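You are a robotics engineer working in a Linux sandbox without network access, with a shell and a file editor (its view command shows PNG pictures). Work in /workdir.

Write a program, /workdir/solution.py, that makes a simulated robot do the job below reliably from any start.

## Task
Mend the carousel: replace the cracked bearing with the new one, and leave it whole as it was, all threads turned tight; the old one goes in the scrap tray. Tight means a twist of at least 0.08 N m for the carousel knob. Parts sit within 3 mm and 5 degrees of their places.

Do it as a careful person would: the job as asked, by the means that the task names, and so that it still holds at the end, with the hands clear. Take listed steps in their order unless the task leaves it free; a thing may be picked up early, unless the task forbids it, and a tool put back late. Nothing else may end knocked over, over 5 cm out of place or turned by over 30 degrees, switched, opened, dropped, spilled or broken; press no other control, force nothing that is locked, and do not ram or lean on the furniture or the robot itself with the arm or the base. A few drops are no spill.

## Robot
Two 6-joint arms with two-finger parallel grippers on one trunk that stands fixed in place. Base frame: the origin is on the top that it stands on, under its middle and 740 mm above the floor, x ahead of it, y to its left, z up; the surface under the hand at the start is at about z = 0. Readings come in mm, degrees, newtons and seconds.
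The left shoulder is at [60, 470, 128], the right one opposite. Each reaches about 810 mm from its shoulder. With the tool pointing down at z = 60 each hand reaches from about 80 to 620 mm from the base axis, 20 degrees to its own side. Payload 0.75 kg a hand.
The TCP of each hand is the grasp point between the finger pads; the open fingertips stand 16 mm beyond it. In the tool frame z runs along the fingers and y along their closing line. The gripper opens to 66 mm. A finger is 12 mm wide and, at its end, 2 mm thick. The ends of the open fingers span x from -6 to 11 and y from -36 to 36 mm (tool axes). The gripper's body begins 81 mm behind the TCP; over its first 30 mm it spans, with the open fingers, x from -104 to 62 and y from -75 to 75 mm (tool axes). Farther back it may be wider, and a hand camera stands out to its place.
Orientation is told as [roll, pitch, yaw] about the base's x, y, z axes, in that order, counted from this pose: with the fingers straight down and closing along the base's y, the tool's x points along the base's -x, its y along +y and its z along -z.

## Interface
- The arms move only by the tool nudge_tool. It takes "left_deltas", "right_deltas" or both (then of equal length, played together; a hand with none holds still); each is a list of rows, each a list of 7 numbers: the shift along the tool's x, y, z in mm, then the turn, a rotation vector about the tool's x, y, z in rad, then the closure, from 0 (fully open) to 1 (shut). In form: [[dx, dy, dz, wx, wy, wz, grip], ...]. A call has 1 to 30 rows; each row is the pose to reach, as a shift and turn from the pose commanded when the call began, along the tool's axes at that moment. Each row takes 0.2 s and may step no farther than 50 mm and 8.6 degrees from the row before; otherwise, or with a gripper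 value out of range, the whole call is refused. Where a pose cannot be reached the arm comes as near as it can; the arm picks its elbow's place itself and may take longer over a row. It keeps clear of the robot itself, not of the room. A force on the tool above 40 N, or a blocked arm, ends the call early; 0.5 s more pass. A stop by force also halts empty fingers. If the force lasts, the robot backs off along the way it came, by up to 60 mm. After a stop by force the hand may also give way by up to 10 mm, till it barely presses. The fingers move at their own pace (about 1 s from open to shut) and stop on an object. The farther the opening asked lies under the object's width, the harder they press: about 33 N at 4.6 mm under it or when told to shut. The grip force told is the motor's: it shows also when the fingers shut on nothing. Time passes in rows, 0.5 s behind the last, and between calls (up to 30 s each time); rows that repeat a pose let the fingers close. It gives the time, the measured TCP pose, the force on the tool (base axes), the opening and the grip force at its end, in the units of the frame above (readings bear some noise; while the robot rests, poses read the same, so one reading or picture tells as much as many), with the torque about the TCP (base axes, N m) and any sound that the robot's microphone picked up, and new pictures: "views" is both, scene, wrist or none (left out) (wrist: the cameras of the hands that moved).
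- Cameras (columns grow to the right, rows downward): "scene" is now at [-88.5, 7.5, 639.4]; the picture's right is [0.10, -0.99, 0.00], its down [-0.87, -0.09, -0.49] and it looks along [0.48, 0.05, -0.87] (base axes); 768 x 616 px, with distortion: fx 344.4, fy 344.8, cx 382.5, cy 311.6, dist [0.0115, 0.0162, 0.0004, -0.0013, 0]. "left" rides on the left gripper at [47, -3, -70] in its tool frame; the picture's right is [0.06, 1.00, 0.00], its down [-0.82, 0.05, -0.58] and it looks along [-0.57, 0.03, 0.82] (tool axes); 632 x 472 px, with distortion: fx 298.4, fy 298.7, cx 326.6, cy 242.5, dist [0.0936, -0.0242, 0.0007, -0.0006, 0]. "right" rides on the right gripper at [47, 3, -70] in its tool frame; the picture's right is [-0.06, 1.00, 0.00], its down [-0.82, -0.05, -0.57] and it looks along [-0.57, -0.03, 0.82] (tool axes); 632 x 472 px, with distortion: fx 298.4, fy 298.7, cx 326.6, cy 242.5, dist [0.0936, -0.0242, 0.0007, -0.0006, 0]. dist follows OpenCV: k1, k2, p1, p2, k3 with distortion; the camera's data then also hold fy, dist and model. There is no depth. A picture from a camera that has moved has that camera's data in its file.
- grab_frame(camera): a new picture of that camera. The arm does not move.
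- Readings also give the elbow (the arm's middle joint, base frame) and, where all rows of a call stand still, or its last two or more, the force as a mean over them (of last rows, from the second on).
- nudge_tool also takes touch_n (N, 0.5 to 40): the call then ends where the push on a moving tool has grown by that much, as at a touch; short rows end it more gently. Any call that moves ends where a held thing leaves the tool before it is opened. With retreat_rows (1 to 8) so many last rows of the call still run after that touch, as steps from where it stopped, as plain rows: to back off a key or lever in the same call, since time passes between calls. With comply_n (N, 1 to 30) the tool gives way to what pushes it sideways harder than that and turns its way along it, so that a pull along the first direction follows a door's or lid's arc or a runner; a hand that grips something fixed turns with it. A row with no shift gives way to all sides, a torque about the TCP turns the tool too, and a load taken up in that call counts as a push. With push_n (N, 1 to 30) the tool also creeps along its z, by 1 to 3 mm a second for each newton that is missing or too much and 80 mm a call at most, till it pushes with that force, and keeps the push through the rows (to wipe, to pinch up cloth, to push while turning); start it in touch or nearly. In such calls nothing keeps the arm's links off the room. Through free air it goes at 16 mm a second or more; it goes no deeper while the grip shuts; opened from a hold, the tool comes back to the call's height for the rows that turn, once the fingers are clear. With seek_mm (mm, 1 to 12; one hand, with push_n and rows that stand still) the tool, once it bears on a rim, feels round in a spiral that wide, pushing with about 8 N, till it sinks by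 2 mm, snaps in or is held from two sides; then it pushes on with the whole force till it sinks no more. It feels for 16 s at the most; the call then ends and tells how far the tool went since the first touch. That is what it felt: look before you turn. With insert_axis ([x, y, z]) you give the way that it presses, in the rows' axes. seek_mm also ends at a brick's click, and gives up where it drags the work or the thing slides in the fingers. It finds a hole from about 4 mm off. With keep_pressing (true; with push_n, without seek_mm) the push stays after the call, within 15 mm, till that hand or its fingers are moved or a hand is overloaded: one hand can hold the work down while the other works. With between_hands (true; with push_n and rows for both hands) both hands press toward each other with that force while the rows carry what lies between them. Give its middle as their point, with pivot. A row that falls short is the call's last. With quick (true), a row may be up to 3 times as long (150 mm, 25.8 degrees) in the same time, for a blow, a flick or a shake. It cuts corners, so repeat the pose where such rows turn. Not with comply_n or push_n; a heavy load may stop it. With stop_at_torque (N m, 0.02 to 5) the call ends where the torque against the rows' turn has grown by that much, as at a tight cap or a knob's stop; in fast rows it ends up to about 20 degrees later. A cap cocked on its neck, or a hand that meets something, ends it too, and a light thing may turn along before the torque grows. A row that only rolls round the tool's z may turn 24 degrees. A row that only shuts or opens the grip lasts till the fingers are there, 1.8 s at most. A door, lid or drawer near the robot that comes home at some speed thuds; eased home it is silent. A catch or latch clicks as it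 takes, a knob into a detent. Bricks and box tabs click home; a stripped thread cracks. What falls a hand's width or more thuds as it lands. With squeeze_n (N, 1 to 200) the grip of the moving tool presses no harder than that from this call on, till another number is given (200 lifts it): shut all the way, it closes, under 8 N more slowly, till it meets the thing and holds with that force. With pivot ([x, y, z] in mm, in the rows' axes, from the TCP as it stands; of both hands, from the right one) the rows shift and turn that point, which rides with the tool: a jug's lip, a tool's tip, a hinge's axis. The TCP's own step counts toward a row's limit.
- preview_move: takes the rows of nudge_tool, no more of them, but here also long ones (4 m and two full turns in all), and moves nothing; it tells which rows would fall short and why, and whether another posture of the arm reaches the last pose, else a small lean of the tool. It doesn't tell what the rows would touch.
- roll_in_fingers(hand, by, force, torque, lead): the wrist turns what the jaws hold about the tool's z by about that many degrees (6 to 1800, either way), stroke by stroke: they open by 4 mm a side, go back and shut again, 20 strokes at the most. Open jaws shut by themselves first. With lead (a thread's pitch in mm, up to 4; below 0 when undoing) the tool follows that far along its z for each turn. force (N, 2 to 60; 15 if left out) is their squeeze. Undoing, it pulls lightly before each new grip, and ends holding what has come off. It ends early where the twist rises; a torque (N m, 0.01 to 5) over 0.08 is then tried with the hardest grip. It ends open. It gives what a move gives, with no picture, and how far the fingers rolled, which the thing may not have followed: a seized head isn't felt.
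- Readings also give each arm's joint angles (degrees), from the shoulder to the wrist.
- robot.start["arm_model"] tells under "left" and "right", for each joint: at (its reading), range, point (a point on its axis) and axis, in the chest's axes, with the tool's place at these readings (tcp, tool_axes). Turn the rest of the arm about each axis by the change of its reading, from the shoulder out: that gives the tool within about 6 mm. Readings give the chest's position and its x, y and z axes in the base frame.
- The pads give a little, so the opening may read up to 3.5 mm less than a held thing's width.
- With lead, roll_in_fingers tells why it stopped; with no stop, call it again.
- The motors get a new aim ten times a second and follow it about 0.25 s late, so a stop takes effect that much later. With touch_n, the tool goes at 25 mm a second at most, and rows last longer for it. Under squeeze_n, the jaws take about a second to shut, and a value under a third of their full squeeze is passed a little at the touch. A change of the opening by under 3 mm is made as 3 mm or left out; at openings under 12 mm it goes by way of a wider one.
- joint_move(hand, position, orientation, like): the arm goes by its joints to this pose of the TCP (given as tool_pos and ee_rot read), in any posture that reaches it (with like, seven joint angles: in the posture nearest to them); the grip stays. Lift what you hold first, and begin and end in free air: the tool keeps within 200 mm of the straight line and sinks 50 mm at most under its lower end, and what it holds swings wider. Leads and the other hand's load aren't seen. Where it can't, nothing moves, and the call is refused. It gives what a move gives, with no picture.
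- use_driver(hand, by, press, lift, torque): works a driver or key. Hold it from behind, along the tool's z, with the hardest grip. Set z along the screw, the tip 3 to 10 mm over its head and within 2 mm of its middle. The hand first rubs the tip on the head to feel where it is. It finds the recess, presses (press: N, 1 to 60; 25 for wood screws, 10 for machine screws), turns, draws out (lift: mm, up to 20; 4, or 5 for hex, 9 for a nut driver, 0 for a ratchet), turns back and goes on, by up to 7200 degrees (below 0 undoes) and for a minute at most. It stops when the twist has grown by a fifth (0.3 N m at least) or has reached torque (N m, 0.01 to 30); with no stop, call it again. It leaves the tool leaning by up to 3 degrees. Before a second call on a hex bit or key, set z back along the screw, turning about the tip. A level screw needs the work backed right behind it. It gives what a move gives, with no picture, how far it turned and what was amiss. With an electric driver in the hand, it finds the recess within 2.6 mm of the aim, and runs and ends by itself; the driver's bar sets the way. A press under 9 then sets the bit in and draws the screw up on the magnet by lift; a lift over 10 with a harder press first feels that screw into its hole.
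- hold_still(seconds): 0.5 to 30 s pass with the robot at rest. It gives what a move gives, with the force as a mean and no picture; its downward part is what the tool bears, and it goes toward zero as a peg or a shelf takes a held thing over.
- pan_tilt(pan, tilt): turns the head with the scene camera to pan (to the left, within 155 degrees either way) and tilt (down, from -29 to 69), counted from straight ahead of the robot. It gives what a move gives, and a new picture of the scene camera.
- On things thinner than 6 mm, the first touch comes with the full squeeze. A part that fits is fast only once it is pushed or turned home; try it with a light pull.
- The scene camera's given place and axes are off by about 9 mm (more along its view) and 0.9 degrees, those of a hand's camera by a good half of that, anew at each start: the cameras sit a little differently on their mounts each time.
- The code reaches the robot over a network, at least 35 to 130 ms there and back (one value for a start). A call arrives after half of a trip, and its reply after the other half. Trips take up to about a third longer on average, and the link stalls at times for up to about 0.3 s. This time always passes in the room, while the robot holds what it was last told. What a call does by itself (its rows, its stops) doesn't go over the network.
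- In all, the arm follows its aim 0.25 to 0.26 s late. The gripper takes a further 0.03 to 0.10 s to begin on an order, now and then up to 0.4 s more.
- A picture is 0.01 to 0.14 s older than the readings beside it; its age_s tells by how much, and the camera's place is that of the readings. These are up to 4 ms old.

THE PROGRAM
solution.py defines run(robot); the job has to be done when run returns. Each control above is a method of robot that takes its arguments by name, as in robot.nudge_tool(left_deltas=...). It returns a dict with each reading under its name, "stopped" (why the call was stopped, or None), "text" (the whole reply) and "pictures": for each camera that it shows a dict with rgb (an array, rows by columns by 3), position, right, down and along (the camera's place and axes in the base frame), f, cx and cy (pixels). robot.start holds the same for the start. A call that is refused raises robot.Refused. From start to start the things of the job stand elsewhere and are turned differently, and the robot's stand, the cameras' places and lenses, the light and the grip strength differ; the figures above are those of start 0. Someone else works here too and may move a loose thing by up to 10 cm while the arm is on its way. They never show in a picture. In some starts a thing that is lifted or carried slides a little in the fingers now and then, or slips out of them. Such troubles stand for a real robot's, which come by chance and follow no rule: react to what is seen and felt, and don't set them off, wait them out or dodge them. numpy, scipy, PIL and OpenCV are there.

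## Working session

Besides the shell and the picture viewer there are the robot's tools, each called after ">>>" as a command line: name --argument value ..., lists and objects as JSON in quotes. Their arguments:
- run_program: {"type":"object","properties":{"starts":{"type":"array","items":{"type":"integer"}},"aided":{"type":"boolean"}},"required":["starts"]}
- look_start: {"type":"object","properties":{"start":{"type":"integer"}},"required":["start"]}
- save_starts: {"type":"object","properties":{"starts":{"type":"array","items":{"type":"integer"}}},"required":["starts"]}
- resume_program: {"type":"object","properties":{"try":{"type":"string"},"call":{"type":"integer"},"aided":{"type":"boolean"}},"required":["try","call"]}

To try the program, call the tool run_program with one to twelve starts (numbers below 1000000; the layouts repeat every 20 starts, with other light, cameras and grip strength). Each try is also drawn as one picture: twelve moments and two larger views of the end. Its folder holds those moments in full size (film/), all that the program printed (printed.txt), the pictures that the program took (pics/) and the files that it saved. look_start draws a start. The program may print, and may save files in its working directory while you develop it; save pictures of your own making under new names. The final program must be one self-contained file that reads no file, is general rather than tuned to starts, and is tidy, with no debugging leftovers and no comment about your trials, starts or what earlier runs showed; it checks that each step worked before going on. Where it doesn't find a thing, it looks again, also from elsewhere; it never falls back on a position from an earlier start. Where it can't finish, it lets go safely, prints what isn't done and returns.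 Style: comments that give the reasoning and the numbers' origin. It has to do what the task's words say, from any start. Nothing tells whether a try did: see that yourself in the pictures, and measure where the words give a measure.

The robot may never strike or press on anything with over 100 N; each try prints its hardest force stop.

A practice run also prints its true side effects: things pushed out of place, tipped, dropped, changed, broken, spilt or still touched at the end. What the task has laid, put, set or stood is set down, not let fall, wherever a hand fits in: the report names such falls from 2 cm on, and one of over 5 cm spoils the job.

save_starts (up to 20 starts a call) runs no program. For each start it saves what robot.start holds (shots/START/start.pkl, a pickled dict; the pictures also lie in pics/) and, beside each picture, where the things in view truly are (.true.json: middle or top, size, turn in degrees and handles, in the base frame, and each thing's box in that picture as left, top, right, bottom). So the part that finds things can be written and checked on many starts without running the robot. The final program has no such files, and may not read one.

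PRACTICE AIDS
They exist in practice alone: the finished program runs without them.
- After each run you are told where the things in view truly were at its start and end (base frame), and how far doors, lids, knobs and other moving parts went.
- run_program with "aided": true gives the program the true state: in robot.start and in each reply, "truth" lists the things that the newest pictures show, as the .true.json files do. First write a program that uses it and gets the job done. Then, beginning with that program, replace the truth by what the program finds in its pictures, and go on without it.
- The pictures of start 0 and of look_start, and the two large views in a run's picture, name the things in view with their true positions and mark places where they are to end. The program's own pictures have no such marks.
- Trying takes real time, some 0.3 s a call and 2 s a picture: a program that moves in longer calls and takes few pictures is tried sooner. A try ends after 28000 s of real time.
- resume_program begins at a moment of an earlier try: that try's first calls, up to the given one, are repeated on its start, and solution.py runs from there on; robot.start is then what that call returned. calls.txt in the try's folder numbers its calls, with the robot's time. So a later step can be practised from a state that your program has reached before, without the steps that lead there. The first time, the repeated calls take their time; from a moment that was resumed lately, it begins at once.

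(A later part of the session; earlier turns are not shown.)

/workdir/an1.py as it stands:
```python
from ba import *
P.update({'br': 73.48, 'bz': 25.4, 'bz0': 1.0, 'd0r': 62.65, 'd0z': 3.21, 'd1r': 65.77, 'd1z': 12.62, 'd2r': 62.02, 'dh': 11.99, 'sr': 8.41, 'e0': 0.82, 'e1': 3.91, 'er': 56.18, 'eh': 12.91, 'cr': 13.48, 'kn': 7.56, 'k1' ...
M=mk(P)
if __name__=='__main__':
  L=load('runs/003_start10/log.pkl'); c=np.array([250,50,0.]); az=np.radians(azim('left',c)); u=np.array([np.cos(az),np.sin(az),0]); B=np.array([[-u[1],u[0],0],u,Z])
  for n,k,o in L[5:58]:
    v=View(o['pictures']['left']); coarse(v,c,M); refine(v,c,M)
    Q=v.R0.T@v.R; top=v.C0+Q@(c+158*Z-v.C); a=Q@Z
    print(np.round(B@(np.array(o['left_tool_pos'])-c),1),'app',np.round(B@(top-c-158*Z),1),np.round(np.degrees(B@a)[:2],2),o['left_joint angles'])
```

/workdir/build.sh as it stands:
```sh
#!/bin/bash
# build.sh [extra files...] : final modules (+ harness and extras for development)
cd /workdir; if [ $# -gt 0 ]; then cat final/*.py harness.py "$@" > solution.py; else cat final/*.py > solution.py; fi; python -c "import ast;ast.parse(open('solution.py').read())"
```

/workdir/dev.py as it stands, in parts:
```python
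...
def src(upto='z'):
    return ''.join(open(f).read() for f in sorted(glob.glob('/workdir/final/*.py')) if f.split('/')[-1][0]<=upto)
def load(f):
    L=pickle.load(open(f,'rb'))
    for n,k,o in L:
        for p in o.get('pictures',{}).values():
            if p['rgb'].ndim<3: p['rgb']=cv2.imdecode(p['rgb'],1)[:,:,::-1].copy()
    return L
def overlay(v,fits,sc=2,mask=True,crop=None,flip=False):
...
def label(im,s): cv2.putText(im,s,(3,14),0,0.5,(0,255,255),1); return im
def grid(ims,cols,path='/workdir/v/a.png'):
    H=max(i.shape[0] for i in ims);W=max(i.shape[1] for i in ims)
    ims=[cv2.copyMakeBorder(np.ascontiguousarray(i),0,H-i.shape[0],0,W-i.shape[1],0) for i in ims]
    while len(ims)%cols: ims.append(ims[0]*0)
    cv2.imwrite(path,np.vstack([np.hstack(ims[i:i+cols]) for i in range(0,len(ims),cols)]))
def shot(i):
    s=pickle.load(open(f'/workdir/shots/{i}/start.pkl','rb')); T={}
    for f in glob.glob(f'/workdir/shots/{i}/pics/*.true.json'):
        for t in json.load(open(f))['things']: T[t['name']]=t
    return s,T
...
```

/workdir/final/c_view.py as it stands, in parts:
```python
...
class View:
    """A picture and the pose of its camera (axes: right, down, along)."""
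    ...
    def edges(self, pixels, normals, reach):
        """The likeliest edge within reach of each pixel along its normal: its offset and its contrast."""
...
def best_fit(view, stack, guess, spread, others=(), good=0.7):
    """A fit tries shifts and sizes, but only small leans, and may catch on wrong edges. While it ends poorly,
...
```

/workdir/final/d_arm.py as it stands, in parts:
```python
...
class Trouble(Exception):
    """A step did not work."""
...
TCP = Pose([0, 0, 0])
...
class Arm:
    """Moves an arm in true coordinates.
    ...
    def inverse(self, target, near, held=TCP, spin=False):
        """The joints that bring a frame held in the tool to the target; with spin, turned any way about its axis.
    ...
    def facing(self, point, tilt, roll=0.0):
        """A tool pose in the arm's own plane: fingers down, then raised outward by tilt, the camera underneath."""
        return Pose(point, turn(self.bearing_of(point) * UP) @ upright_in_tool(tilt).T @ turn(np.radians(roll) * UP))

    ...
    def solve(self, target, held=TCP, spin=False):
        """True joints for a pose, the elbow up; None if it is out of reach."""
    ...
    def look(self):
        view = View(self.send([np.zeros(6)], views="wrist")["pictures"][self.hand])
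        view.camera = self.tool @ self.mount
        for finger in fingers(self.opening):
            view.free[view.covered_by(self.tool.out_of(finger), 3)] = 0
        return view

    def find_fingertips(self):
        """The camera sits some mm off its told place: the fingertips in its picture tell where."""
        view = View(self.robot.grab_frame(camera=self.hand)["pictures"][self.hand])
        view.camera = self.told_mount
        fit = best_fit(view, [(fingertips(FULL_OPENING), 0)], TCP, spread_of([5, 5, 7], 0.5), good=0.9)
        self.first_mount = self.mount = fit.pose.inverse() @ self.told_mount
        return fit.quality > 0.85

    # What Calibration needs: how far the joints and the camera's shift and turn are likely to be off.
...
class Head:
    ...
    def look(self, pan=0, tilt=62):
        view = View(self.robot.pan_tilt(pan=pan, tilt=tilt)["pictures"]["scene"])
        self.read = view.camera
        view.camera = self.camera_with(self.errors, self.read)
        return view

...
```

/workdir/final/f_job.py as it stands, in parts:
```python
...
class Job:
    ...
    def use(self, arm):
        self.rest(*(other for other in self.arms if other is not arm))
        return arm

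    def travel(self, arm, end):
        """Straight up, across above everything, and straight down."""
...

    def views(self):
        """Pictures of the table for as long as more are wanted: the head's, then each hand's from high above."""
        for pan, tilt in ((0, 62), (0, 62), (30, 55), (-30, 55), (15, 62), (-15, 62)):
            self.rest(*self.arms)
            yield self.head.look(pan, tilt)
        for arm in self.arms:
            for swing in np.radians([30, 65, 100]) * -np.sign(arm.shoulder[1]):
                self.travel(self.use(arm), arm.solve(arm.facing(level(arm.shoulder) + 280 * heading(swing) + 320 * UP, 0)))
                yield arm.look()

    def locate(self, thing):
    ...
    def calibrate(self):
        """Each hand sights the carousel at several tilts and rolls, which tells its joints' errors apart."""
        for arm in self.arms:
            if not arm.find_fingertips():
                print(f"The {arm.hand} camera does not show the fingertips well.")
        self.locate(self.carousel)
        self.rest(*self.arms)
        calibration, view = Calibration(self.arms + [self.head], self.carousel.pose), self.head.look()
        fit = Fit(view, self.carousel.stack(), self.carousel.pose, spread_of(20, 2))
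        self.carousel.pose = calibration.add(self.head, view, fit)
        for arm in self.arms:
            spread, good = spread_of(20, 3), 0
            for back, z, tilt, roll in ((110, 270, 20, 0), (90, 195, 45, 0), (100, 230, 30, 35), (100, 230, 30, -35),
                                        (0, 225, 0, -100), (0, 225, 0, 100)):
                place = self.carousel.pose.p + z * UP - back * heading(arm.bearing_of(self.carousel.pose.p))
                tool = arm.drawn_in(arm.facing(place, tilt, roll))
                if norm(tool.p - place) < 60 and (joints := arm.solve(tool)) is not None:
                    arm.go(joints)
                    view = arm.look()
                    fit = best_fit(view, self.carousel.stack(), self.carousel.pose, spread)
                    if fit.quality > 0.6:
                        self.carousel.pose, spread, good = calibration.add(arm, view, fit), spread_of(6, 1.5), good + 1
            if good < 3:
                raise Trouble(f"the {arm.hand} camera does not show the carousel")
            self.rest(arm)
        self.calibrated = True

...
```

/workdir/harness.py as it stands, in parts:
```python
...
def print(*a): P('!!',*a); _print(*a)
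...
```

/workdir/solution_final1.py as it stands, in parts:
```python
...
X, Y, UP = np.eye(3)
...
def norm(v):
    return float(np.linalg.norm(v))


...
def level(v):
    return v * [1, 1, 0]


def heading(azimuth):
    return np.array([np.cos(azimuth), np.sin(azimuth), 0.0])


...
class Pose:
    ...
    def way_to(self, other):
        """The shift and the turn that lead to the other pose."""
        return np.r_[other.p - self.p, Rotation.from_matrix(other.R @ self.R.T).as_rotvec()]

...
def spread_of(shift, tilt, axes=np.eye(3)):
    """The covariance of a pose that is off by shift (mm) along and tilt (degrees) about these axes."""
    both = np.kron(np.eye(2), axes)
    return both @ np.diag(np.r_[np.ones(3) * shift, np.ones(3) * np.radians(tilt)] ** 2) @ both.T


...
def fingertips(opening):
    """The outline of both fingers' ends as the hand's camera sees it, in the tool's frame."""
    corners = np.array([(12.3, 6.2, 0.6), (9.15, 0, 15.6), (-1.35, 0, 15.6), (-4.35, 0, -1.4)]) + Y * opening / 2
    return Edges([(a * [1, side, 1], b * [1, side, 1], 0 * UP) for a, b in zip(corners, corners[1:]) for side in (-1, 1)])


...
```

>>> run_program --starts '[90,91,92,93,94,95,96,97,98,99]'

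```text
start 90: the program ran to its end; ended at 1280 s after 783 calls; force stops 0; side effects: none; picture: runs/034_start90/film.png
truly, at the start (base frame, mm): new bearing middle [167.0, -172.0, 8.0], turned 136.0 degrees; ring dish middle [250.0, 50.0, 63.0], turned -90.0 degrees; earring disc middle [250.0, 50.0, 124.0], turned -90.0 degrees; walnut collar middle [250.0, 50.0, 142.0], turned -90.0 degrees; carousel knob middle [250.0, 50.0, 162.0], turned -90.0 degrees; scrap top [262.0, -114.0, 4.0], turned -99.0 degrees; leaflet middle [471.0, 105.0, 133.0], turned -96.0 degrees; marble carousel base middle [250.0, 50.0, 79.0], turned -90.0 degrees; scrap tray middle [262.0, -114.0, 15.0], turned -99.0 degrees
truly, at the end (base frame, mm): ring dish middle [251.0, 52.0, 63.0], turned -85.0 degrees; earring disc middle [251.0, 52.0, 124.0], turned -86.0 degrees; walnut collar middle [251.0, 52.0, 142.0], turned -89.0 degrees; carousel knob middle [251.0, 52.0, 162.0], turned 87.0 degrees; cracked bearing middle [259.0, -113.0, 12.0], turned -161.0 degrees; scrap top [263.0, -113.0, 4.0], turned -99.0 degrees; ball of yarn middle [590.0, -510.0, 39.0], turned -78.0 degrees; thread spool middle [590.0, 590.0, 22.0], turned -90.0 degrees; thread spool middle [590.0, 650.0, 22.0], turned -90.0 degrees
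The carousel is mended, and the cracked bearing is in the scrap tray.

start 91: the program ran to its end; ended at 1293 s after 794 calls; force stops 0; side effects: none; picture: runs/034_start91/film.png
truly, at the start (base frame, mm): new bearing middle [183.0, -63.0, 8.0], turned 27.0 degrees; ring dish middle [250.0, 50.0, 63.0], turned -90.0 degrees; earring disc middle [250.0, 50.0, 124.0], turned -90.0 degrees; walnut collar middle [250.0, 50.0, 142.0], turned -90.0 degrees; carousel knob middle [250.0, 50.0, 162.0], turned -90.0 degrees; scrap top [188.0, -215.0, 4.0], turned -72.0 degrees; leaflet middle [457.0, 154.0, 133.0], turned -94.0 degrees; marble carousel base middle [250.0, 50.0, 79.0], turned -90.0 degrees; scrap tray middle [188.0, -215.0, 15.0], turned -72.0 degrees
truly, at the end (base frame, mm): ring dish middle [248.0, 51.0, 63.0], turned -92.0 degrees; earring disc middle [248.0, 51.0, 124.0], turned -88.0 degrees; walnut collar middle [248.0, 52.0, 142.0], turned -91.0 degrees; carousel knob middle [248.0, 52.0, 162.0], turned 141.0 degrees; cracked bearing middle [198.0, -216.0, 12.0], turned -141.0 degrees; scrap top [190.0, -213.0, 4.0], turned -72.0 degrees; scrap tray middle [190.0, -213.0, 15.0], turned -72.0 degrees; ball of yarn middle [590.0, -510.0, 39.0], turned -78.0 degrees; leaflet middle [457.0, 154.0, 133.0], turned -94.0 degrees; thread spool middle [590.0, 590.0, 22.0], turned -90.0 degrees
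The carousel is mended, and the cracked bearing is in the scrap tray.

start 92: the program ran to its end; ended at 820 s after 483 calls; force stops 0; side effects: none; picture: runs/034_start92/film.png
truly, at the start (base frame, mm): new bearing middle [201.0, -47.0, 8.0], turned 62.0 degrees; ring dish middle [250.0, 150.0, 63.0], turned -90.0 degrees; earring disc middle [250.0, 150.0, 124.0], turned -90.0 degrees; walnut collar middle [250.0, 150.0, 142.0], turned -90.0 degrees; carousel knob middle [250.0, 150.0, 162.0], turned -90.0 degrees; scrap top [364.0, -131.0, 4.0], turned -57.0 degrees; marble carousel base middle [250.0, 150.0, 79.0], turned -90.0 degrees; scrap tray middle [364.0, -131.0, 15.0], turned -57.0 degrees; leaflet middle [556.0, 134.0, 133.0], turned -89.0 degrees
truly, at the end (base frame, mm): new bearing middle [201.0, -47.0, 8.0], turned 62.0 degrees; ring dish middle [322.0, 328.0, 15.0], turned -57.0 degrees; spacer sleeve middle [340.0, 553.0, 17.0], turned -12.0 degrees; earring disc middle [80.0, 214.0, 12.0], turned -113.0 degrees; walnut collar middle [301.0, 468.0, 6.0], turned -30.0 degrees; carousel knob middle [386.0, 460.0, 13.0], turned -9.0 degrees; cracked bearing middle [251.0, 152.0, 40.0], turned -88.0 degrees; scrap top [364.0, -131.0, 4.0], turned -57.0 degrees; ball of yarn middle [590.0, -410.0, 39.0], turned -78.0 degrees; marble carousel base middle [251.0, 152.0, 79.0], turned -88.0 degrees
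The right camera does not show the fingertips well.
Trouble: the carousel is not where it was.
Trouble: the carousel is not where it was.
Trouble: the carousel is not where it was.
Trouble: the carousel is not where it was.
Trouble: the carousel is not where it was.
Trouble: the carousel is not where it was.
Not done: the cracked bearing is not in the scrap tray; the new bearing is not on the carousel; the ring dish is not on the carousel; the spacer sleeve is not on the carousel; the earring disc is not on the carousel; the walnut collar is not on the carousel; the carousel knob is not on the carousel; the knob is not turned tight on the mended carousel.

start 93: the program ran to its end; ended at 1319 s after 822 calls; force stops 0; side effects: none; picture: runs/034_start93/film.png
truly, at the start (base frame, mm): new bearing middle [329.0, -138.0, 8.0], turned -89.0 degrees; ring dish middle [300.0, 150.0, 63.0], turned -90.0 degrees; earring disc middle [300.0, 150.0, 124.0], turned -90.0 degrees; walnut collar middle [300.0, 150.0, 142.0], turned -90.0 degrees; carousel knob middle [300.0, 150.0, 162.0], turned -90.0 degrees; scrap top [290.0, -26.0, 4.0], turned -53.0 degrees; scrap tray middle [290.0, -26.0, 15.0], turned -53.0 degrees; marble carousel base middle [300.0, 150.0, 79.0], turned -90.0 degrees; leaflet middle [592.0, 187.0, 133.0], turned -84.0 degrees
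truly, at the end (base frame, mm): ring dish middle [301.0, 150.0, 63.0], turned -92.0 degrees; earring disc middle [301.0, 150.0, 124.0], turned -92.0 degrees; walnut collar middle [300.0, 150.0, 142.0], turned -93.0 degrees; carousel knob middle [300.0, 150.0, 162.0], turned 76.0 degrees; cracked bearing middle [292.0, -23.0, 12.0], turned -119.0 degrees; scrap top [291.0, -24.0, 4.0], turned -53.0 degrees; marble carousel base middle [300.0, 150.0, 79.0], turned -90.0 degrees; ball of yarn middle [640.0, -410.0, 39.0], turned -78.0 degrees
Trouble: the carousel knob is not where it was.
The carousel is mended, and the cracked bearing is in the scrap tray.

start 94: the program ran to its end; ended at 1243 s after 758 calls; force stops 0; side effects: none; picture: runs/034_start94/film.png
truly, at the start (base frame, mm): new bearing middle [157.0, -71.0, 8.0], turned 58.0 degrees; ring dish middle [300.0, 50.0, 63.0], turned -90.0 degrees; earring disc middle [300.0, 50.0, 124.0], turned -90.0 degrees; walnut collar middle [300.0, 50.0, 142.0], turned -90.0 degrees; carousel knob middle [300.0, 50.0, 162.0], turned -90.0 degrees; scrap top [268.0, -105.0, 4.0], turned -6.0 degrees; marble carousel base middle [300.0, 50.0, 79.0], turned -90.0 degrees; scrap tray middle [268.0, -105.0, 15.0], turned -6.0 degrees; leaflet middle [538.0, -13.0, 133.0], turned -89.0 degrees
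truly, at the end (base frame, mm): ring dish middle [298.0, 49.0, 63.0], turned -93.0 degrees; earring disc middle [298.0, 50.0, 124.0], turned -91.0 degrees; walnut collar middle [298.0, 50.0, 142.0], turned -92.0 degrees; carousel knob middle [298.0, 50.0, 162.0], turned 142.0 degrees; cracked bearing middle [268.0, -103.0, 12.0], turned -79.0 degrees; scrap top [268.0, -103.0, 4.0], turned -6.0 degrees; ball of yarn middle [640.0, -510.0, 39.0], turned -78.0 degrees
The carousel is mended, and the cracked bearing is in the scrap tray.

start 95: the program ran to its end; ended at 1246 s after 768 calls; force stops 0; side effects: none; picture: runs/034_start95/film.png
truly, at the start (base frame, mm): new bearing middle [180.0, 54.0, 8.0], turned 144.0 degrees; ring dish middle [300.0, 150.0, 63.0], turned -90.0 degrees; earring disc middle [300.0, 150.0, 124.0], turned -90.0 degrees; walnut collar middle [300.0, 150.0, 142.0], turned -90.0 degrees; carousel knob middle [300.0, 150.0, 162.0], turned -90.0 degrees; scrap top [206.0, -100.0, 4.0], turned -56.0 degrees; marble carousel base middle [300.0, 150.0, 79.0], turned -90.0 degrees; leaflet middle [501.0, 28.0, 133.0], turned -90.0 degrees; ball of yarn middle [640.0, -410.0, 39.0], turned -78.0 degrees
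truly, at the end (base frame, mm): ring dish middle [301.0, 149.0, 63.0], turned -92.0 degrees; earring disc middle [302.0, 149.0, 124.0], turned -97.0 degrees; walnut collar middle [302.0, 149.0, 142.0], turned -95.0 degrees; carousel knob middle [302.0, 149.0, 162.0], turned -25.0 degrees; cracked bearing middle [212.0, -92.0, 12.0], turned -115.0 degrees; scrap top [208.0, -98.0, 4.0], turned -56.0 degrees; marble carousel base middle [302.0, 149.0, 79.0], turned -91.0 degrees; ball of yarn middle [640.0, -410.0, 39.0], turned -78.0 degrees
The carousel is mended, and the cracked bearing is in the scrap tray.

start 96: the program ran to its end; ended at 1321 s after 815 calls; force stops 0; side effects: none; picture: runs/034_start96/film.png
truly, at the start (base frame, mm): new bearing middle [144.0, -10.0, 8.0], turned -45.0 degrees; ring dish middle [150.0, 150.0, 63.0], turned -90.0 degrees; earring disc middle [150.0, 150.0, 124.0], turned -90.0 degrees; walnut collar middle [150.0, 150.0, 142.0], turned -90.0 degrees; carousel knob middle [150.0, 150.0, 162.0], turned -90.0 degrees; scrap top [158.0, -139.0, 4.0], turned -80.0 degrees; leaflet middle [417.0, 164.0, 133.0], turned -93.0 degrees; ball of yarn middle [490.0, -410.0, 39.0], turned -78.0 degrees; marble carousel base middle [150.0, 150.0, 79.0], turned -90.0 degrees; thread spool middle [490.0, 690.0, 22.0], turned -90.0 degrees
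truly, at the end (base frame, mm): ring dish middle [149.0, 149.0, 63.0], turned -91.0 degrees; earring disc middle [149.0, 149.0, 124.0], turned -91.0 degrees; walnut collar middle [149.0, 150.0, 142.0], turned -90.0 degrees; carousel knob middle [149.0, 150.0, 162.0], turned 101.0 degrees; cracked bearing middle [160.0, -136.0, 12.0], turned -132.0 degrees; scrap top [159.0, -136.0, 4.0], turned -80.0 degrees; ball of yarn middle [490.0, -410.0, 39.0], turned -78.0 degrees; leaflet middle [417.0, 164.0, 133.0], turned -93.0 degrees; thread spool middle [490.0, 690.0, 22.0], turned -90.0 degrees; thread spool middle [490.0, 750.0, 22.0], turned -90.0 degrees
The carousel is mended, and the cracked bearing is in the scrap tray.

start 97: the program ran to its end; ended at 1529 s after 906 calls; force stops 0; side effects: none; picture: runs/034_start97/film.png
truly, at the start (base frame, mm): new bearing middle [165.0, -66.0, 8.0], turned -59.0 degrees; ring dish middle [200.0, 100.0, 63.0], turned -90.0 degrees; earring disc middle [200.0, 100.0, 124.0], turned -90.0 degrees; walnut collar middle [200.0, 100.0, 142.0], turned -90.0 degrees; carousel knob middle [200.0, 100.0, 162.0], turned -90.0 degrees; scrap top [280.0, -106.0, 4.0], turned -90.0 degrees; leaflet middle [460.0, -19.0, 133.0], turned -87.0 degrees; scrap tray middle [280.0, -106.0, 15.0], turned -90.0 degrees; marble carousel base middle [200.0, 100.0, 79.0], turned -90.0 degrees
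truly, at the end (base frame, mm): ring dish middle [202.0, 105.0, 63.0], turned -84.0 degrees; earring disc middle [202.0, 105.0, 124.0], turned -76.0 degrees; walnut collar middle [202.0, 105.0, 142.0], turned -85.0 degrees; carousel knob middle [202.0, 106.0, 162.0], turned 132.0 degrees; cracked bearing middle [284.0, -107.0, 12.0], turned -130.0 degrees; scrap top [281.0, -105.0, 4.0], turned -90.0 degrees; ball of yarn middle [540.0, -460.0, 39.0], turned -78.0 degrees; thread spool middle [540.0, 640.0, 22.0], turned -90.0 degrees; thread spool middle [540.0, 700.0, 22.0], turned -90.0 degrees
Trouble: the earring disc is not where it was.
Trouble: the left arm fell short of a pose.
Trouble: the left arm fell short of a pose.
The carousel is mended, and the cracked bearing is in the scrap tray.

start 98: the program ran to its end; ended at 1288 s after 799 calls; force stops 0; side effects: none; picture: runs/034_start98/film.png
truly, at the start (base frame, mm): new bearing middle [259.0, -68.0, 8.0], turned -65.0 degrees; ring dish middle [300.0, 50.0, 63.0], turned -90.0 degrees; earring disc middle [300.0, 50.0, 124.0], turned -90.0 degrees; walnut collar middle [300.0, 50.0, 142.0], turned -90.0 degrees; carousel knob middle [300.0, 50.0, 162.0], turned -90.0 degrees; scrap top [350.0, -211.0, 4.0], turned -109.0 degrees; marble carousel base middle [300.0, 50.0, 79.0], turned -90.0 degrees; scrap tray middle [350.0, -211.0, 15.0], turned -109.0 degrees; leaflet middle [582.0, -41.0, 133.0], turned -86.0 degrees
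truly, at the end (base frame, mm): ring dish middle [302.0, 49.0, 63.0], turned -89.0 degrees; earring disc middle [303.0, 49.0, 124.0], turned -90.0 degrees; walnut collar middle [303.0, 49.0, 142.0], turned -87.0 degrees; carousel knob middle [302.0, 49.0, 162.0], turned -90.0 degrees; cracked bearing middle [355.0, -207.0, 12.0], turned -161.0 degrees; scrap top [352.0, -209.0, 4.0], turned -109.0 degrees; scrap tray middle [352.0, -209.0, 15.0], turned -109.0 degrees; ball of yarn middle [640.0, -510.0, 39.0], turned -78.0 degrees
Trouble: the ring dish is not where it was.
The carousel is mended, and the cracked bearing is in the scrap tray.

start 99: the program ran to its end; ended at 1278 s after 768 calls; force stops 0; side effects: none; picture: runs/034_start99/film.png
truly, at the start (base frame, mm): new bearing middle [375.0, -28.0, 8.0], turned 131.0 degrees; ring dish middle [300.0, 100.0, 63.0], turned -90.0 degrees; earring disc middle [300.0, 100.0, 124.0], turned -90.0 degrees; walnut collar middle [300.0, 100.0, 142.0], turned -90.0 degrees; carousel knob middle [300.0, 100.0, 162.0], turned -90.0 degrees; scrap top [376.0, -130.0, 4.0], turned 167.0 degrees; scrap tray middle [376.0, -130.0, 15.0], turned 167.0 degrees; marble carousel base middle [300.0, 100.0, 79.0], turned -90.0 degrees; leaflet middle [574.0, 85.0, 133.0], turned -86.0 degrees
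truly, at the end (base frame, mm): ring dish middle [301.0, 99.0, 63.0], turned -90.0 degrees; earring disc middle [300.0, 99.0, 124.0], turned -91.0 degrees; walnut collar middle [300.0, 99.0, 142.0], turned -87.0 degrees; carousel knob middle [300.0, 100.0, 162.0], turned 142.0 degrees; cracked bearing middle [381.0, -120.0, 12.0], turned -99.0 degrees; scrap top [378.0, -128.0, 4.0], turned 167.0 degrees; ball of yarn middle [640.0, -460.0, 39.0], turned -78.0 degrees
The carousel is mended, and the cracked bearing is in the scrap tray.
```

```bash
cd /workdir; ls runs/034_start92 ; ls runs/034_start92/pics | head -40; ls runs/034_start92/pics | wc -l; sed -n 1,12p runs/034_start92/calls.txt | cut -c1-200; cat t/fing.py; cat t/lib.py; cat mont.py
```

```text
calls.txt
film
film.png
pics
printed.txt
solution.py
000_left.json
000_left.png
000_right.json
000_right.png
000_scene.json
000_scene.png
006_left.json
006_left.png
007_right.json
007_right.png
008_scene.json
008_scene.png
009_scene.json
009_scene.png
011_left.json
011_left.png
014_left.json
014_left.png
017_left.json
017_left.png
020_left.json
020_left.png
023_left.json
023_left.png
028_left.json
028_left.png
034_right.json
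034_right.png
036_right.json
036_right.png
039_right.json
039_right.png
042_right.json
042_right.png
046_scene.json
046_scene.png
047_scene.json
047_scene.png
048_scene.json
048_scene.png
178
1 1.8 s joint_move
2 2.6 s nudge_tool
3 4.5 s joint_move
4 5.3 s nudge_tool
5 5.4 s grab_frame
6 5.6 s grab_frame
7 7.0 s pan_tilt
8 8.4 s pan_tilt
9 12.8 s nudge_tool
10 13.6 s nudge_tool
11 16.5 s nudge_tool
12 17.3 s nudge_tool
from dev import *
exec(src('c'))
def tool(o,h): return Pose(o[h+'_tool_pos'],Rotation.from_euler('xyz',o[h+'_ee_rot'],degrees=True).as_matrix()@TOOL_DOWN)
P=dict(hw=5.4,a2x=11,a2y=6.2,b2x=-5.8)
def mk(P,key):
    global FINGER_LINES
    q=[(P['a2x'],P['a2y'],1),(2.5+P['hw'],0,16),(2.5-P['hw'],0,16),(P['b2x'],0,-1)]
    FINGER_LINES=np.array(list(zip(q,q[1:])))
    return [(fingertips(66),0)]
F=[]
for i in range(20):
    s,T=shot(i)
    for h in ('left','right'):
        v=View(s['pictures'][h]); v.camera=tool(s,h).inverse()@v.camera
        f=Fit(v,mk(P,0),Pose([0,0,0]),spread_of(5,0.5)); F.append((f,0))
print(np.round([f.quality for f,_ in F],2))
ba(F,P,mk,list(P),15,0.3,0.3)
A=np.array([f.moved*[1,1,1,57,57,57] for f,_ in F]); print(A.mean(0),A.std(0)); print(A[20:22]); print(np.median(A[::2],0),np.median(A[1::2],0))
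# offline: rebuild job state and views from a logged run
from dev import *
import dev,os
exec(src())
dev.G=globals()
class _Up(pickle.Unpickler):
    def persistent_load(s,k): return None if k=='robot' else globals()[k]
_logs={}
def log(run):
    if run not in _logs: _logs.clear(); _logs[run]=pickle.load(open(f'/workdir/runs/{run}/log.pkl','rb'))
    return _logs[run]
def state(run,n):
    ks=sorted(int(f[:-4]) for f in os.listdir(f'/workdir/runs/{run}/snap')); k=max([x for x in ks if x<=n and x>0] or [ks[1]])
    j=_Up(open(f'/workdir/runs/{run}/snap/{k}.pkl','rb')).load()
    if not hasattr(j,'parts'):
        class R: start=dict(log(run)[0][2],pictures={c:dict(p,rgb=np.zeros((9,9,3),np.uint8)) for c,p in log(run)[0][2]['pictures'].items()})
        m=Job(R); m.head,m.arms=j.head,j.arms; new={t.name:t for t in m.parts+[m.tray,m.carousel]}
        for t in j.things: new[t.name].pose,new[t.name].stands=t.pose,t.pose is not None
        m.carousel.parts={new[p.name]:h for p,h in j.carousel.parts.items()}; m.clearance=j.clearance; j=m
        for a in j.arms: a.load=None
        if j.tray.pose is not None and j.carousel.pose is not None: j.share_out()
    return j
def truth(run,n):
    T={}
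    for _,_,o in log(run)[:n+1]:
        for t in o.get('truth',[]) or []: T[t['name']]=t
    return T
def view_at(run,n,j=None):
    j=j or state(run,n); o=log(run)[n][2]; (c,p),=o['pictures'].items()
    p=dict(p,rgb=cv2.imdecode(p['rgb'],1)[:,:,::-1].copy()); o=dict(o,pictures={c:p})
    if c=='scene':
        v=View(p); v.camera=j.head.camera_with(j.head.errors,v.camera); return j,j.head,v
    a=j.arms[c=='right']; a.take(o); a.send=lambda *x,**k:o; v=a.look(); return j,a,v
def col(v,f,part):
    S=Survey(v); m=v.covered_by(f.outline()[0],1)&(v.free>0)
    return (float(np.median(S.unlike(part)[m])),np.median(S.tints[m],0)) if m.any() else (99,0*UP)
import sys,cv2,numpy as np
# mont.py out cols scale files...
out,cols,sc=sys.argv[1],int(sys.argv[2]),float(sys.argv[3])
ims=[]
for f in sys.argv[4:]:
    im=cv2.imread(f); im=cv2.resize(im,None,fx=sc,fy=sc,interpolation=cv2.INTER_AREA if sc<1 else cv2.INTER_CUBIC)
    cv2.putText(im,f.split('/')[-1][:-4],(3,14),0,0.5,(0,255,255),1); ims.append(im)
H=max(i.shape[0] for i in ims);W=max(i.shape[1] for i in ims)
ims=[cv2.copyMakeBorder(i,0,H-i.shape[0],0,W-i.shape[1],0) for i in ims]
while len(ims)%cols: ims.append(ims[0]*0)
cv2.imwrite(out,np.vstack([np.hstack(ims[i:i+cols]) for i in range(0,len(ims),cols)]))
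```

View /workdir/runs/034_start92/film.png

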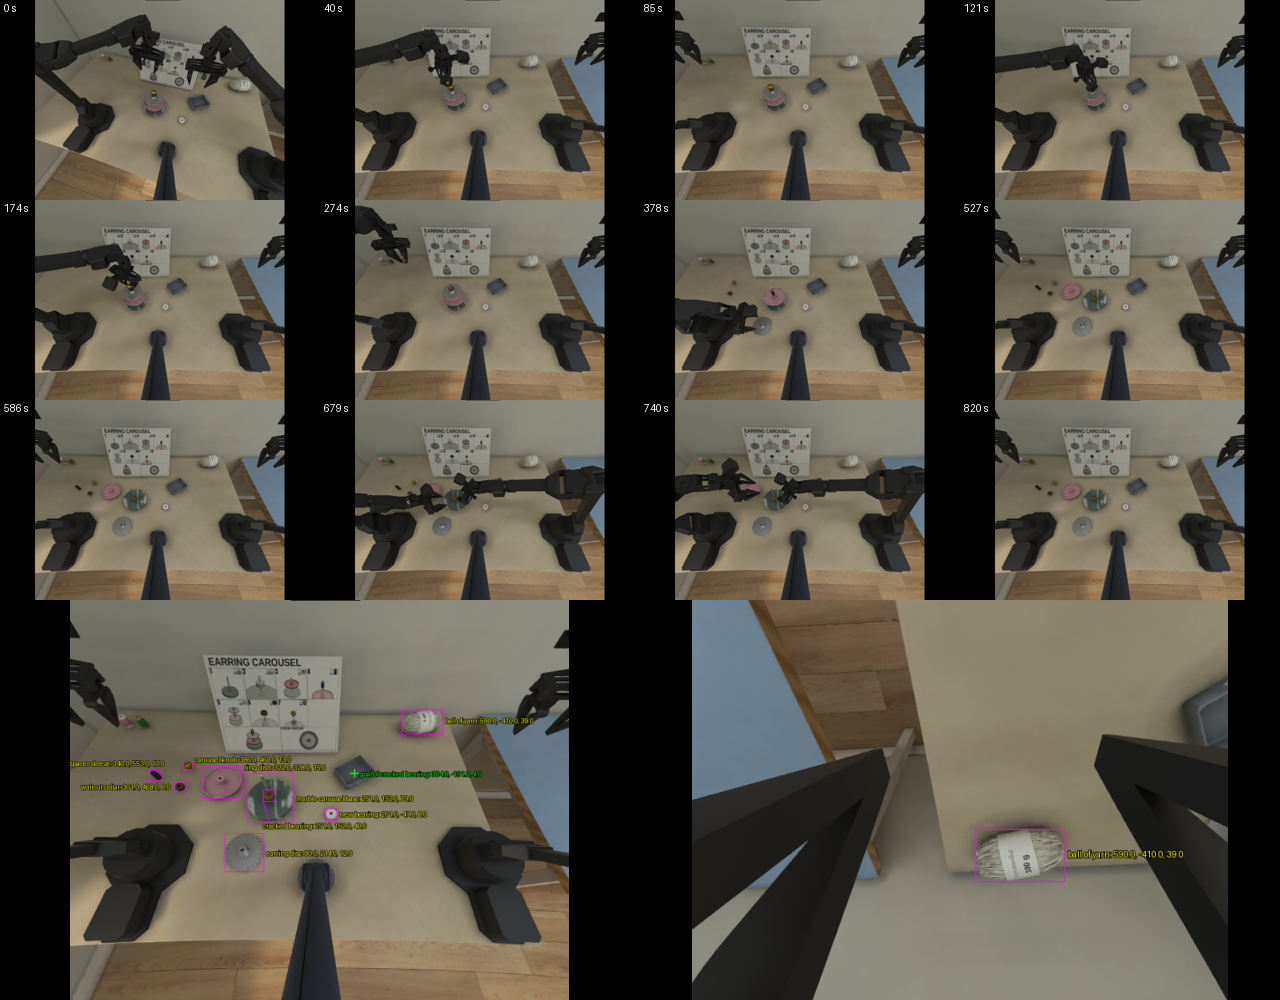

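```bash
cd /workdir && cat runs/034_start92/pics/007_right.json | head -c 900; echo; grep -n "def " dev.py; sed -n '/def overlay/,/^def /p' dev.py; ls shots
```

```text
{"position": [243.4, -466.0, 372.1], "right": [0.06, 0.9982, -0.0031], "down": [0.8082, -0.0468, 0.5871], "along": [0.5858, -0.0377, -0.8095], "f": 298.4, "cx": 326.6, "cy": 242.5, "fy": 298.7, "dist": [0.0936, -0.0242, 0.0007, -0.0006, 0], "model": "radial", "age_s": 0.034}
3:def src(upto='z'):
5:def load(f):
11:def overlay(v,fits,sc=2,mask=True,crop=None,flip=False):
24:def label(im,s): cv2.putText(im,s,(3,14),0,0.5,(0,255,255),1); return im
25:def grid(ims,cols,path='/workdir/v/a.png'):
30:def shot(i):
35:def ba(fits,P,mk,free,its,minq=0.45,prior=1.0):
54:def replay(run):
61:def make(name): return object.__new__(G[name])
def overlay(v,fits,sc=2,mask=True,crop=None,flip=False):
    im=v.rgb[:,:,::-1].copy()
    if mask: im[(v.free==0),0]=np.minimum(im[(v.free==0),0].astype(int)+30,255)
    im=cv2.resize(im,None,fx=sc,fy=sc,interpolation=cv2.INTER_CUBIC); U=[]
    for f in fits:
        P,uv,n=f.outline()
        if len(P)==0: continue
        off,c=v.edges(uv,n,2); U.append(uv)
        for q,o,cc in zip(uv,off,c):
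            cv2.circle(im,(int(round(((q[0]+.5)*sc-.5)*16)),int(round(((q[1]+.5)*sc-.5)*16))),10,(0,255,0) if abs(o)<0.8 and cc>2.5 else (0,0,255),-1,cv2.LINE_AA,4)
    if crop and U:
        U=np.vstack(U); c=(U.min(0)+U.max(0))/2*sc; x=int(np.clip(c[0]-crop[0]/2,0,max(im.shape[1]-crop[0],0))); y=int(np.clip(c[1]-crop[1]/2,0,max(im.shape[0]-crop[1],0))); im=im[y:y+crop[1],x:x+crop[0]]
    return np.ascontiguousarray(im[::-1,::-1] if flip else im)
def label(im,s): cv2.putText(im,s,(3,14),0,0.5,(0,255,255),1); return im
0
1
10
11
12
13
14
15
16
17
18
19
2
3
4
5
6
7
8
9
```

>>> save_starts --starts '[92]'

```text
shots/92: start.pkl, pics/000_scene.true.json, pics/000_right.true.json, pics/000_left.true.json
```

```bash
cd /workdir && cat > t/f92.py <<'E'
from dev import *
import json,os
exec(src())
s,T=shot(92)
class R: start=s
def pic(f):
    d=json.load(open(f[:-4]+'.json')); d['rgb']=cv2.imread(f)[:,:,::-1].copy(); return d
ims=[]
for h,fs in (('right',['007','000','034','036','039','042']),('left',['006','000'])):
    a=Arm(R,h)
    for n in fs:
        v=View(pic(f'runs/034_start92/pics/{n}_{h}.png')); v.camera=a.told_mount
        f=best_fit(v,[(fingertips(66),0)],TCP,spread_of([5,5,7],0.5),good=0.9)
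        print(h,n,'q %.2f s %.2f'%(f.quality,f.score),f.pose.p,np.degrees(TCP.way_to(f.pose)[3:]))
        ims.append(label(overlay(v,[f],2)[150:550,200:1100].copy(),f'{h} {n} {f.quality:.2f}'))
grid(ims[:4],2)
E
./py t/f92.py
```

```text
right 007 q 0.52 s 0.49 [ 3.33 11.75  3.91] [-0.14  0.13  0.03]
right 000 q 0.93 s 0.89 [  8.42   6.24 -10.59] [-0.24  0.36 -0.17]
right 034 q 0.71 s 0.71 [  8.47   6.32 -10.7 ] [-0.12  0.33 -0.14]
right 036 q 0.94 s 0.86 [  8.41   6.23 -10.57] [-0.25  0.39 -0.18]
right 039 q 0.95 s 0.95 [  8.42   6.25 -10.59] [-0.23  0.32 -0.16]
right 042 q 0.95 s 0.95 [  8.42   6.24 -10.59] [-0.24  0.35 -0.17]
left 006 q 0.98 s 0.98 [ 2.14 -6.41 -1.53] [ 0.39 -0.02  0.2 ]
left 000 q 0.94 s 0.94 [ 2.12 -6.52 -1.49] [0.2  0.06 0.11]
```

View /workdir/v/a.png

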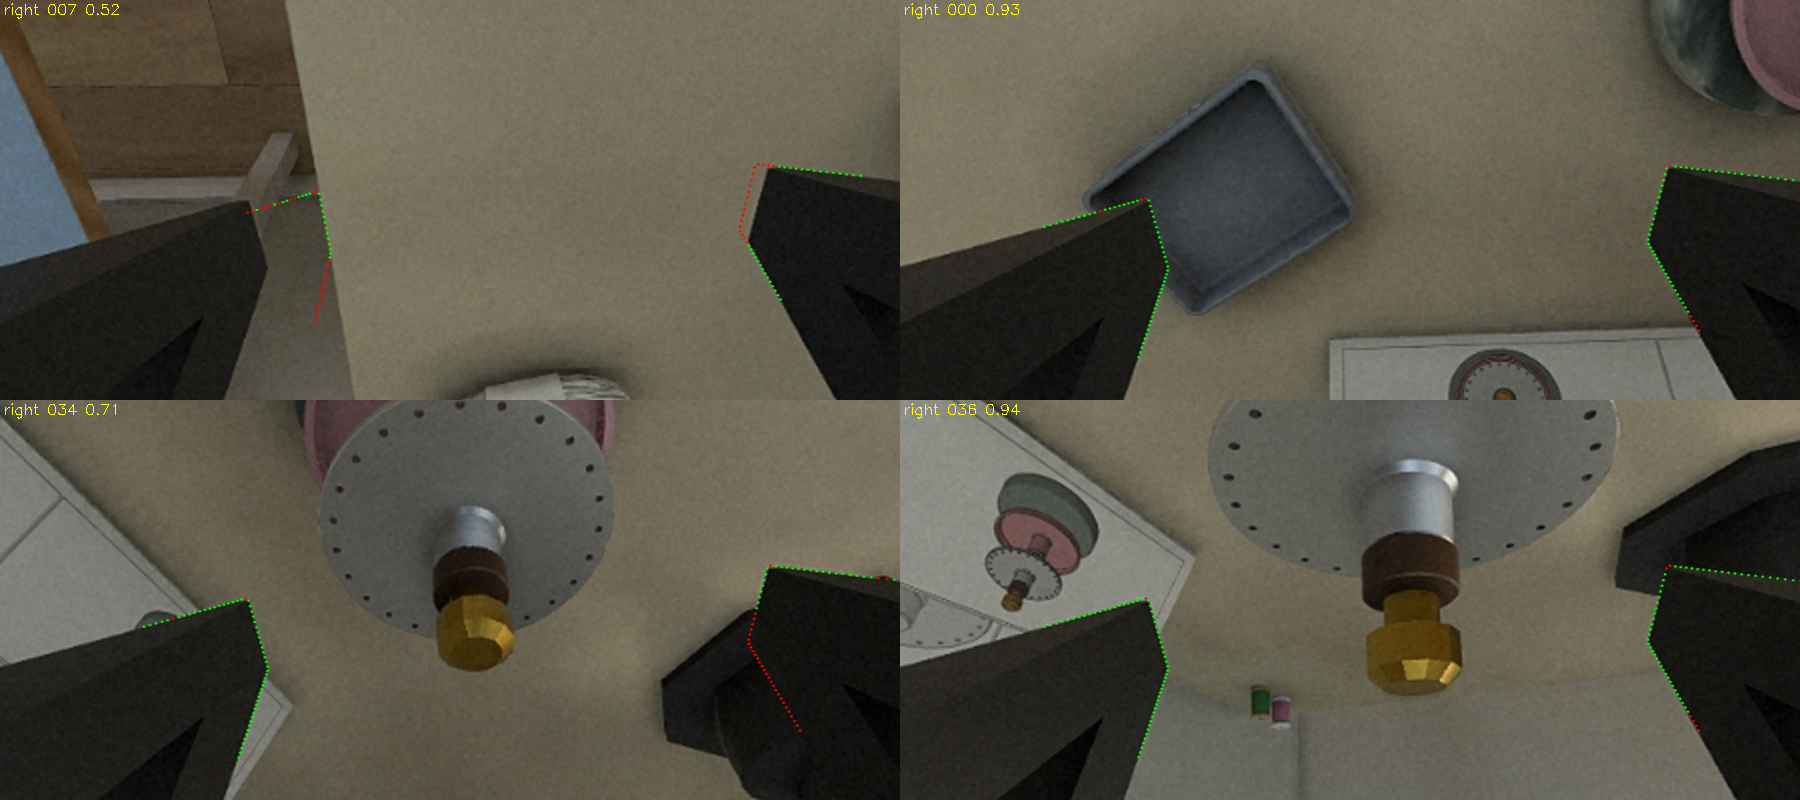

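```bash
cd /workdir && cat > t/fing2.py <<'E'
from dev import *
import json,os,multiprocessing as mp
exec(src())
def pic(f):
    d=json.load(open(f[:-4]+'.json')); d['rgb']=cv2.imread(f)[:,:,::-1].copy(); return d
s,T=shot(92)
class R: start=s
M={h:Arm(R,h).told_mount for h in ('left','right')}
def one(d):
    cv2.setNumThreads(1); out=[]
    for h in ('left','right'):
        fs=sorted(glob.glob(f'{d}/pics/0[0-4]?_{h}.png'))[:5]; r=[]
        for f in fs:
            v=View(pic(f)); v.camera=M[h]
            ft=best_fit(v,[(fingertips(66),0)],TCP,spread_of([5,5,7],0.5),good=0.9); r.append([ft.quality,*ft.pose.p])
        if len(r)==5: out.append((d,h,np.array(r)))
    return out
ds=sorted(x for a in ('024','026','027','028','029','030','031','032','033','034') for x in glob.glob(f'runs/{a}_*'))
with mp.Pool(6) as p: res=sum(p.map(one,ds),[])
pickle.dump(res,open('t/fing2.pkl','wb'))
print(len(res))
good,bad,ref=[],[],[]
for d,h,r in res:
    b=r[r[:,0].argmax()]; e=np.linalg.norm(r[:,1:]-b[1:],axis=1); ref.append(b)
    good+=list(zip(r[e<1,0],e[e<1])); bad+=list(r[e>=1,0])
    if (e>=1).any() or r[1,0]<0.87: print(d[5:],h,r[:,0].round(2),e.round(1),b[1:])
good=np.array(good); ref=np.array(ref)
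print('good q pct',np.percentile(good[:,0],[0,1,5,25,50]),'err',np.percentile(good[:,1],[50,90,99,100]),'bad q',np.sort(bad).round(2))
print('best q min',ref[:,0].min(),'mean',ref[:,1:].mean(0),'sd',ref[:,1:].std(0),'max',abs(ref[:,1:]).max(0))
E
nproc; time ./py t/fing2.py
```

```text
2
169
024_start36 right [0.96 0.98 0.88 0.71 0.91] [ 0.   0.   0.1 11.7  0.1] [-0.32  0.46  6.12]
033_start88 right [0.97 0.97 0.92 0.37 0.97] [ 0.1  0.1  0.1 28.4  0. ] [  9.09   2.11 -13.47]
034_start92 right [0.93 0.52 0.71 0.94 0.95] [ 0.  16.3  0.1  0.   0. ] [  8.42   6.25 -10.59]
034_start96 right [0.98 0.97 0.77 0.47 0.96] [0.  0.  0.  3.6 0. ] [-3.06 -4.96 -0.42]
good q pct [0.71 0.8  0.91 0.97 0.98] err [0.02 0.05 0.12 0.2 ] bad q [0.37 0.47 0.52 0.71]
best q min 0.9473684210526315 mean [-0.94 -0.46  1.86] sd [4.11 3.15 5.12] max [12.73  8.84 15.95]
real	0m50.686s
user	1m34.661s
sys	0m3.777s
```

```bash
cd /workdir && grep -n -v -E "s nudge_tool$" runs/034_start97/calls.txt | cut -c1-150 | tail -32; cat runs/034_start97/printed.txt
```

```text
1:1 1.8 s joint_move
3:3 4.6 s joint_move
5:5 5.6 s grab_frame
6:6 5.8 s grab_frame
7:7 7.1 s pan_tilt
8:8 8.5 s pan_tilt
34:34 87.9 s pan_tilt
35:35 89.8 s pan_tilt
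36:36 91.0 s pan_tilt
42:42 108.3 s pan_tilt
580:580 939.0 s joint_move
582:582 940.8 s joint_move
588:588 954.0 s pan_tilt
589:589 955.2 s pan_tilt
595:595 974.6 s pan_tilt
616:616 1012.0 s joint_move
618:618 1013.9 s joint_move
620:620 1015.8 s pan_tilt
641:641 1053.5 s joint_move
643:643 1055.4 s joint_move
645:645 1057.3 s pan_tilt
Trouble: the earring disc is not where it was.
Trouble: the left arm fell short of a pose.
Trouble: the left arm fell short of a pose.
The carousel is mended, and the cracked bearing is in the scrap tray.
```

View /workdir/runs/034_start97/film.png

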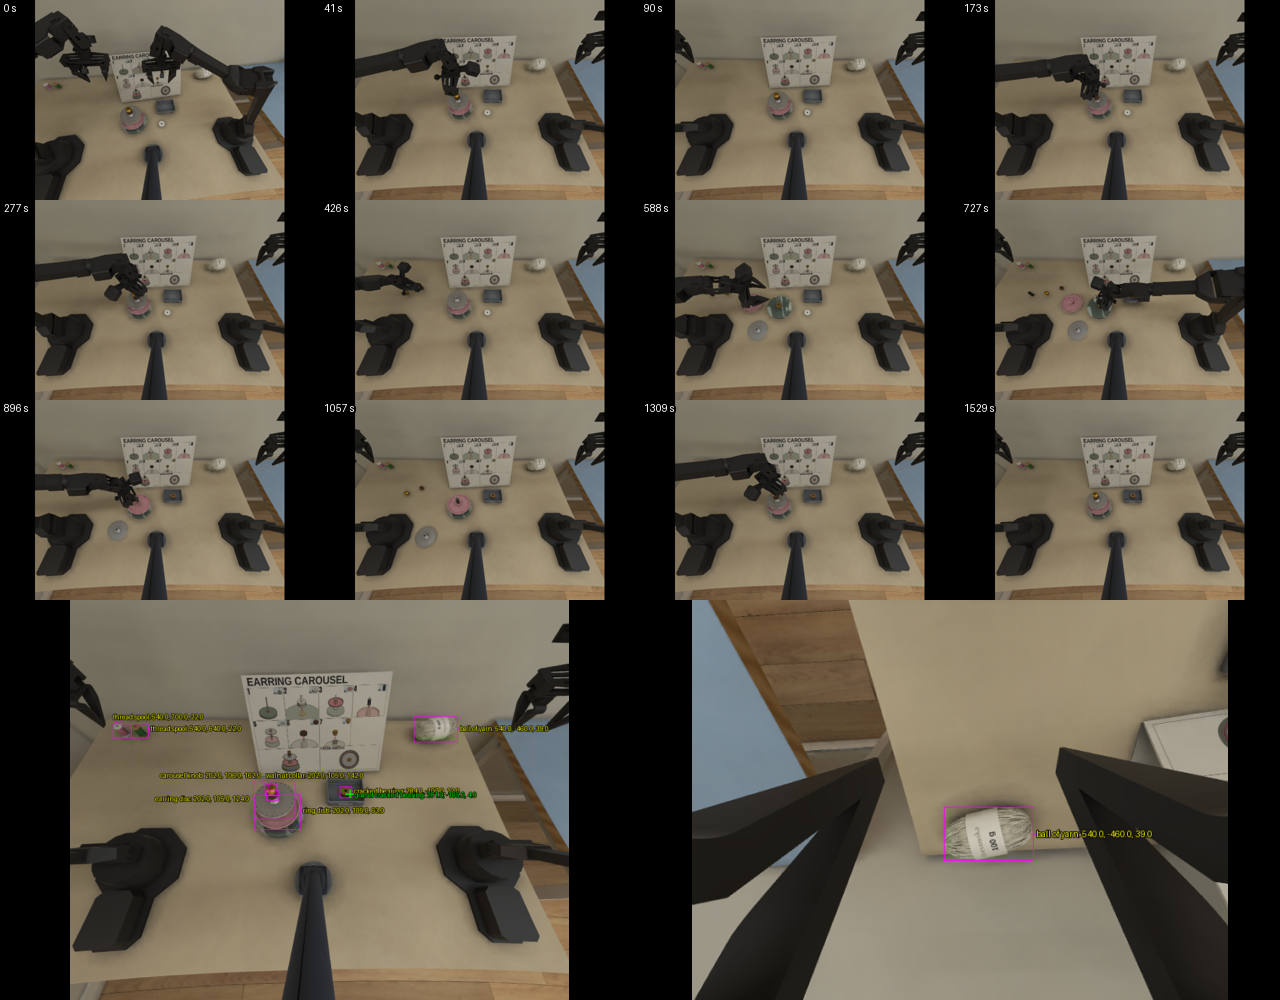

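```bash
cd /workdir && python - <<'E'
def sub(p,a,b):
    s=open(p).read(); assert s.count(a)==1,(p,a); open(p,'w').write(s.replace(a,b))
J='final/f_job.py'; D='final/d_arm.py'
sub(J,'''    def views(self):
''','''    def sweep(self, arm):
        """Swings a hand across the table, high above everything, and yields at each place from which to look."""
        for swing in np.radians([30, 65, 100]) * -np.sign(arm.shoulder[1]):
            self.travel(self.use(arm), arm.solve(arm.facing(level(arm.shoulder) + 280 * heading(swing) + 320 * UP, 0)))
            yield

    def views(self):
''')
sub(J,'''            for swing in np.radians([30, 65, 100]) * -np.sign(arm.shoulder[1]):
                self.travel(self.use(arm), arm.solve(arm.facing(level(arm.shoulder) + 280 * heading(swing) + 320 * UP, 0)))
                yield arm.look()
''','''            for _ in self.sweep(arm):
                yield arm.look()
''')
sub(J,'''            if not arm.find_fingertips():
                print(f"The {arm.hand} camera does not show the fingertips well.")
''','''            if not (arm.find_fingertips() or any(arm.find_fingertips() for _ in self.sweep(arm))):
                raise Trouble(f"the {arm.hand} camera does not show the fingertips")
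''')
sub(D,'''the fingertips in its picture tell where."""
''','''the fingertips in its picture tell where. Returns whether
        nearly all of their outline showed; before a dark background, the fit may catch on other edges."""
''')
sub(D,'''        self.first_mount = self.mount = fit.pose.inverse() @ self.told_mount
        return fit.quality > 0.85
''','''        if fit.quality < 0.85:
            return False
        self.first_mount = self.mount = fit.pose.inverse() @ self.told_mount
        return True
''')
E
./build.sh exp/none.py
```

```text
(no output)
```

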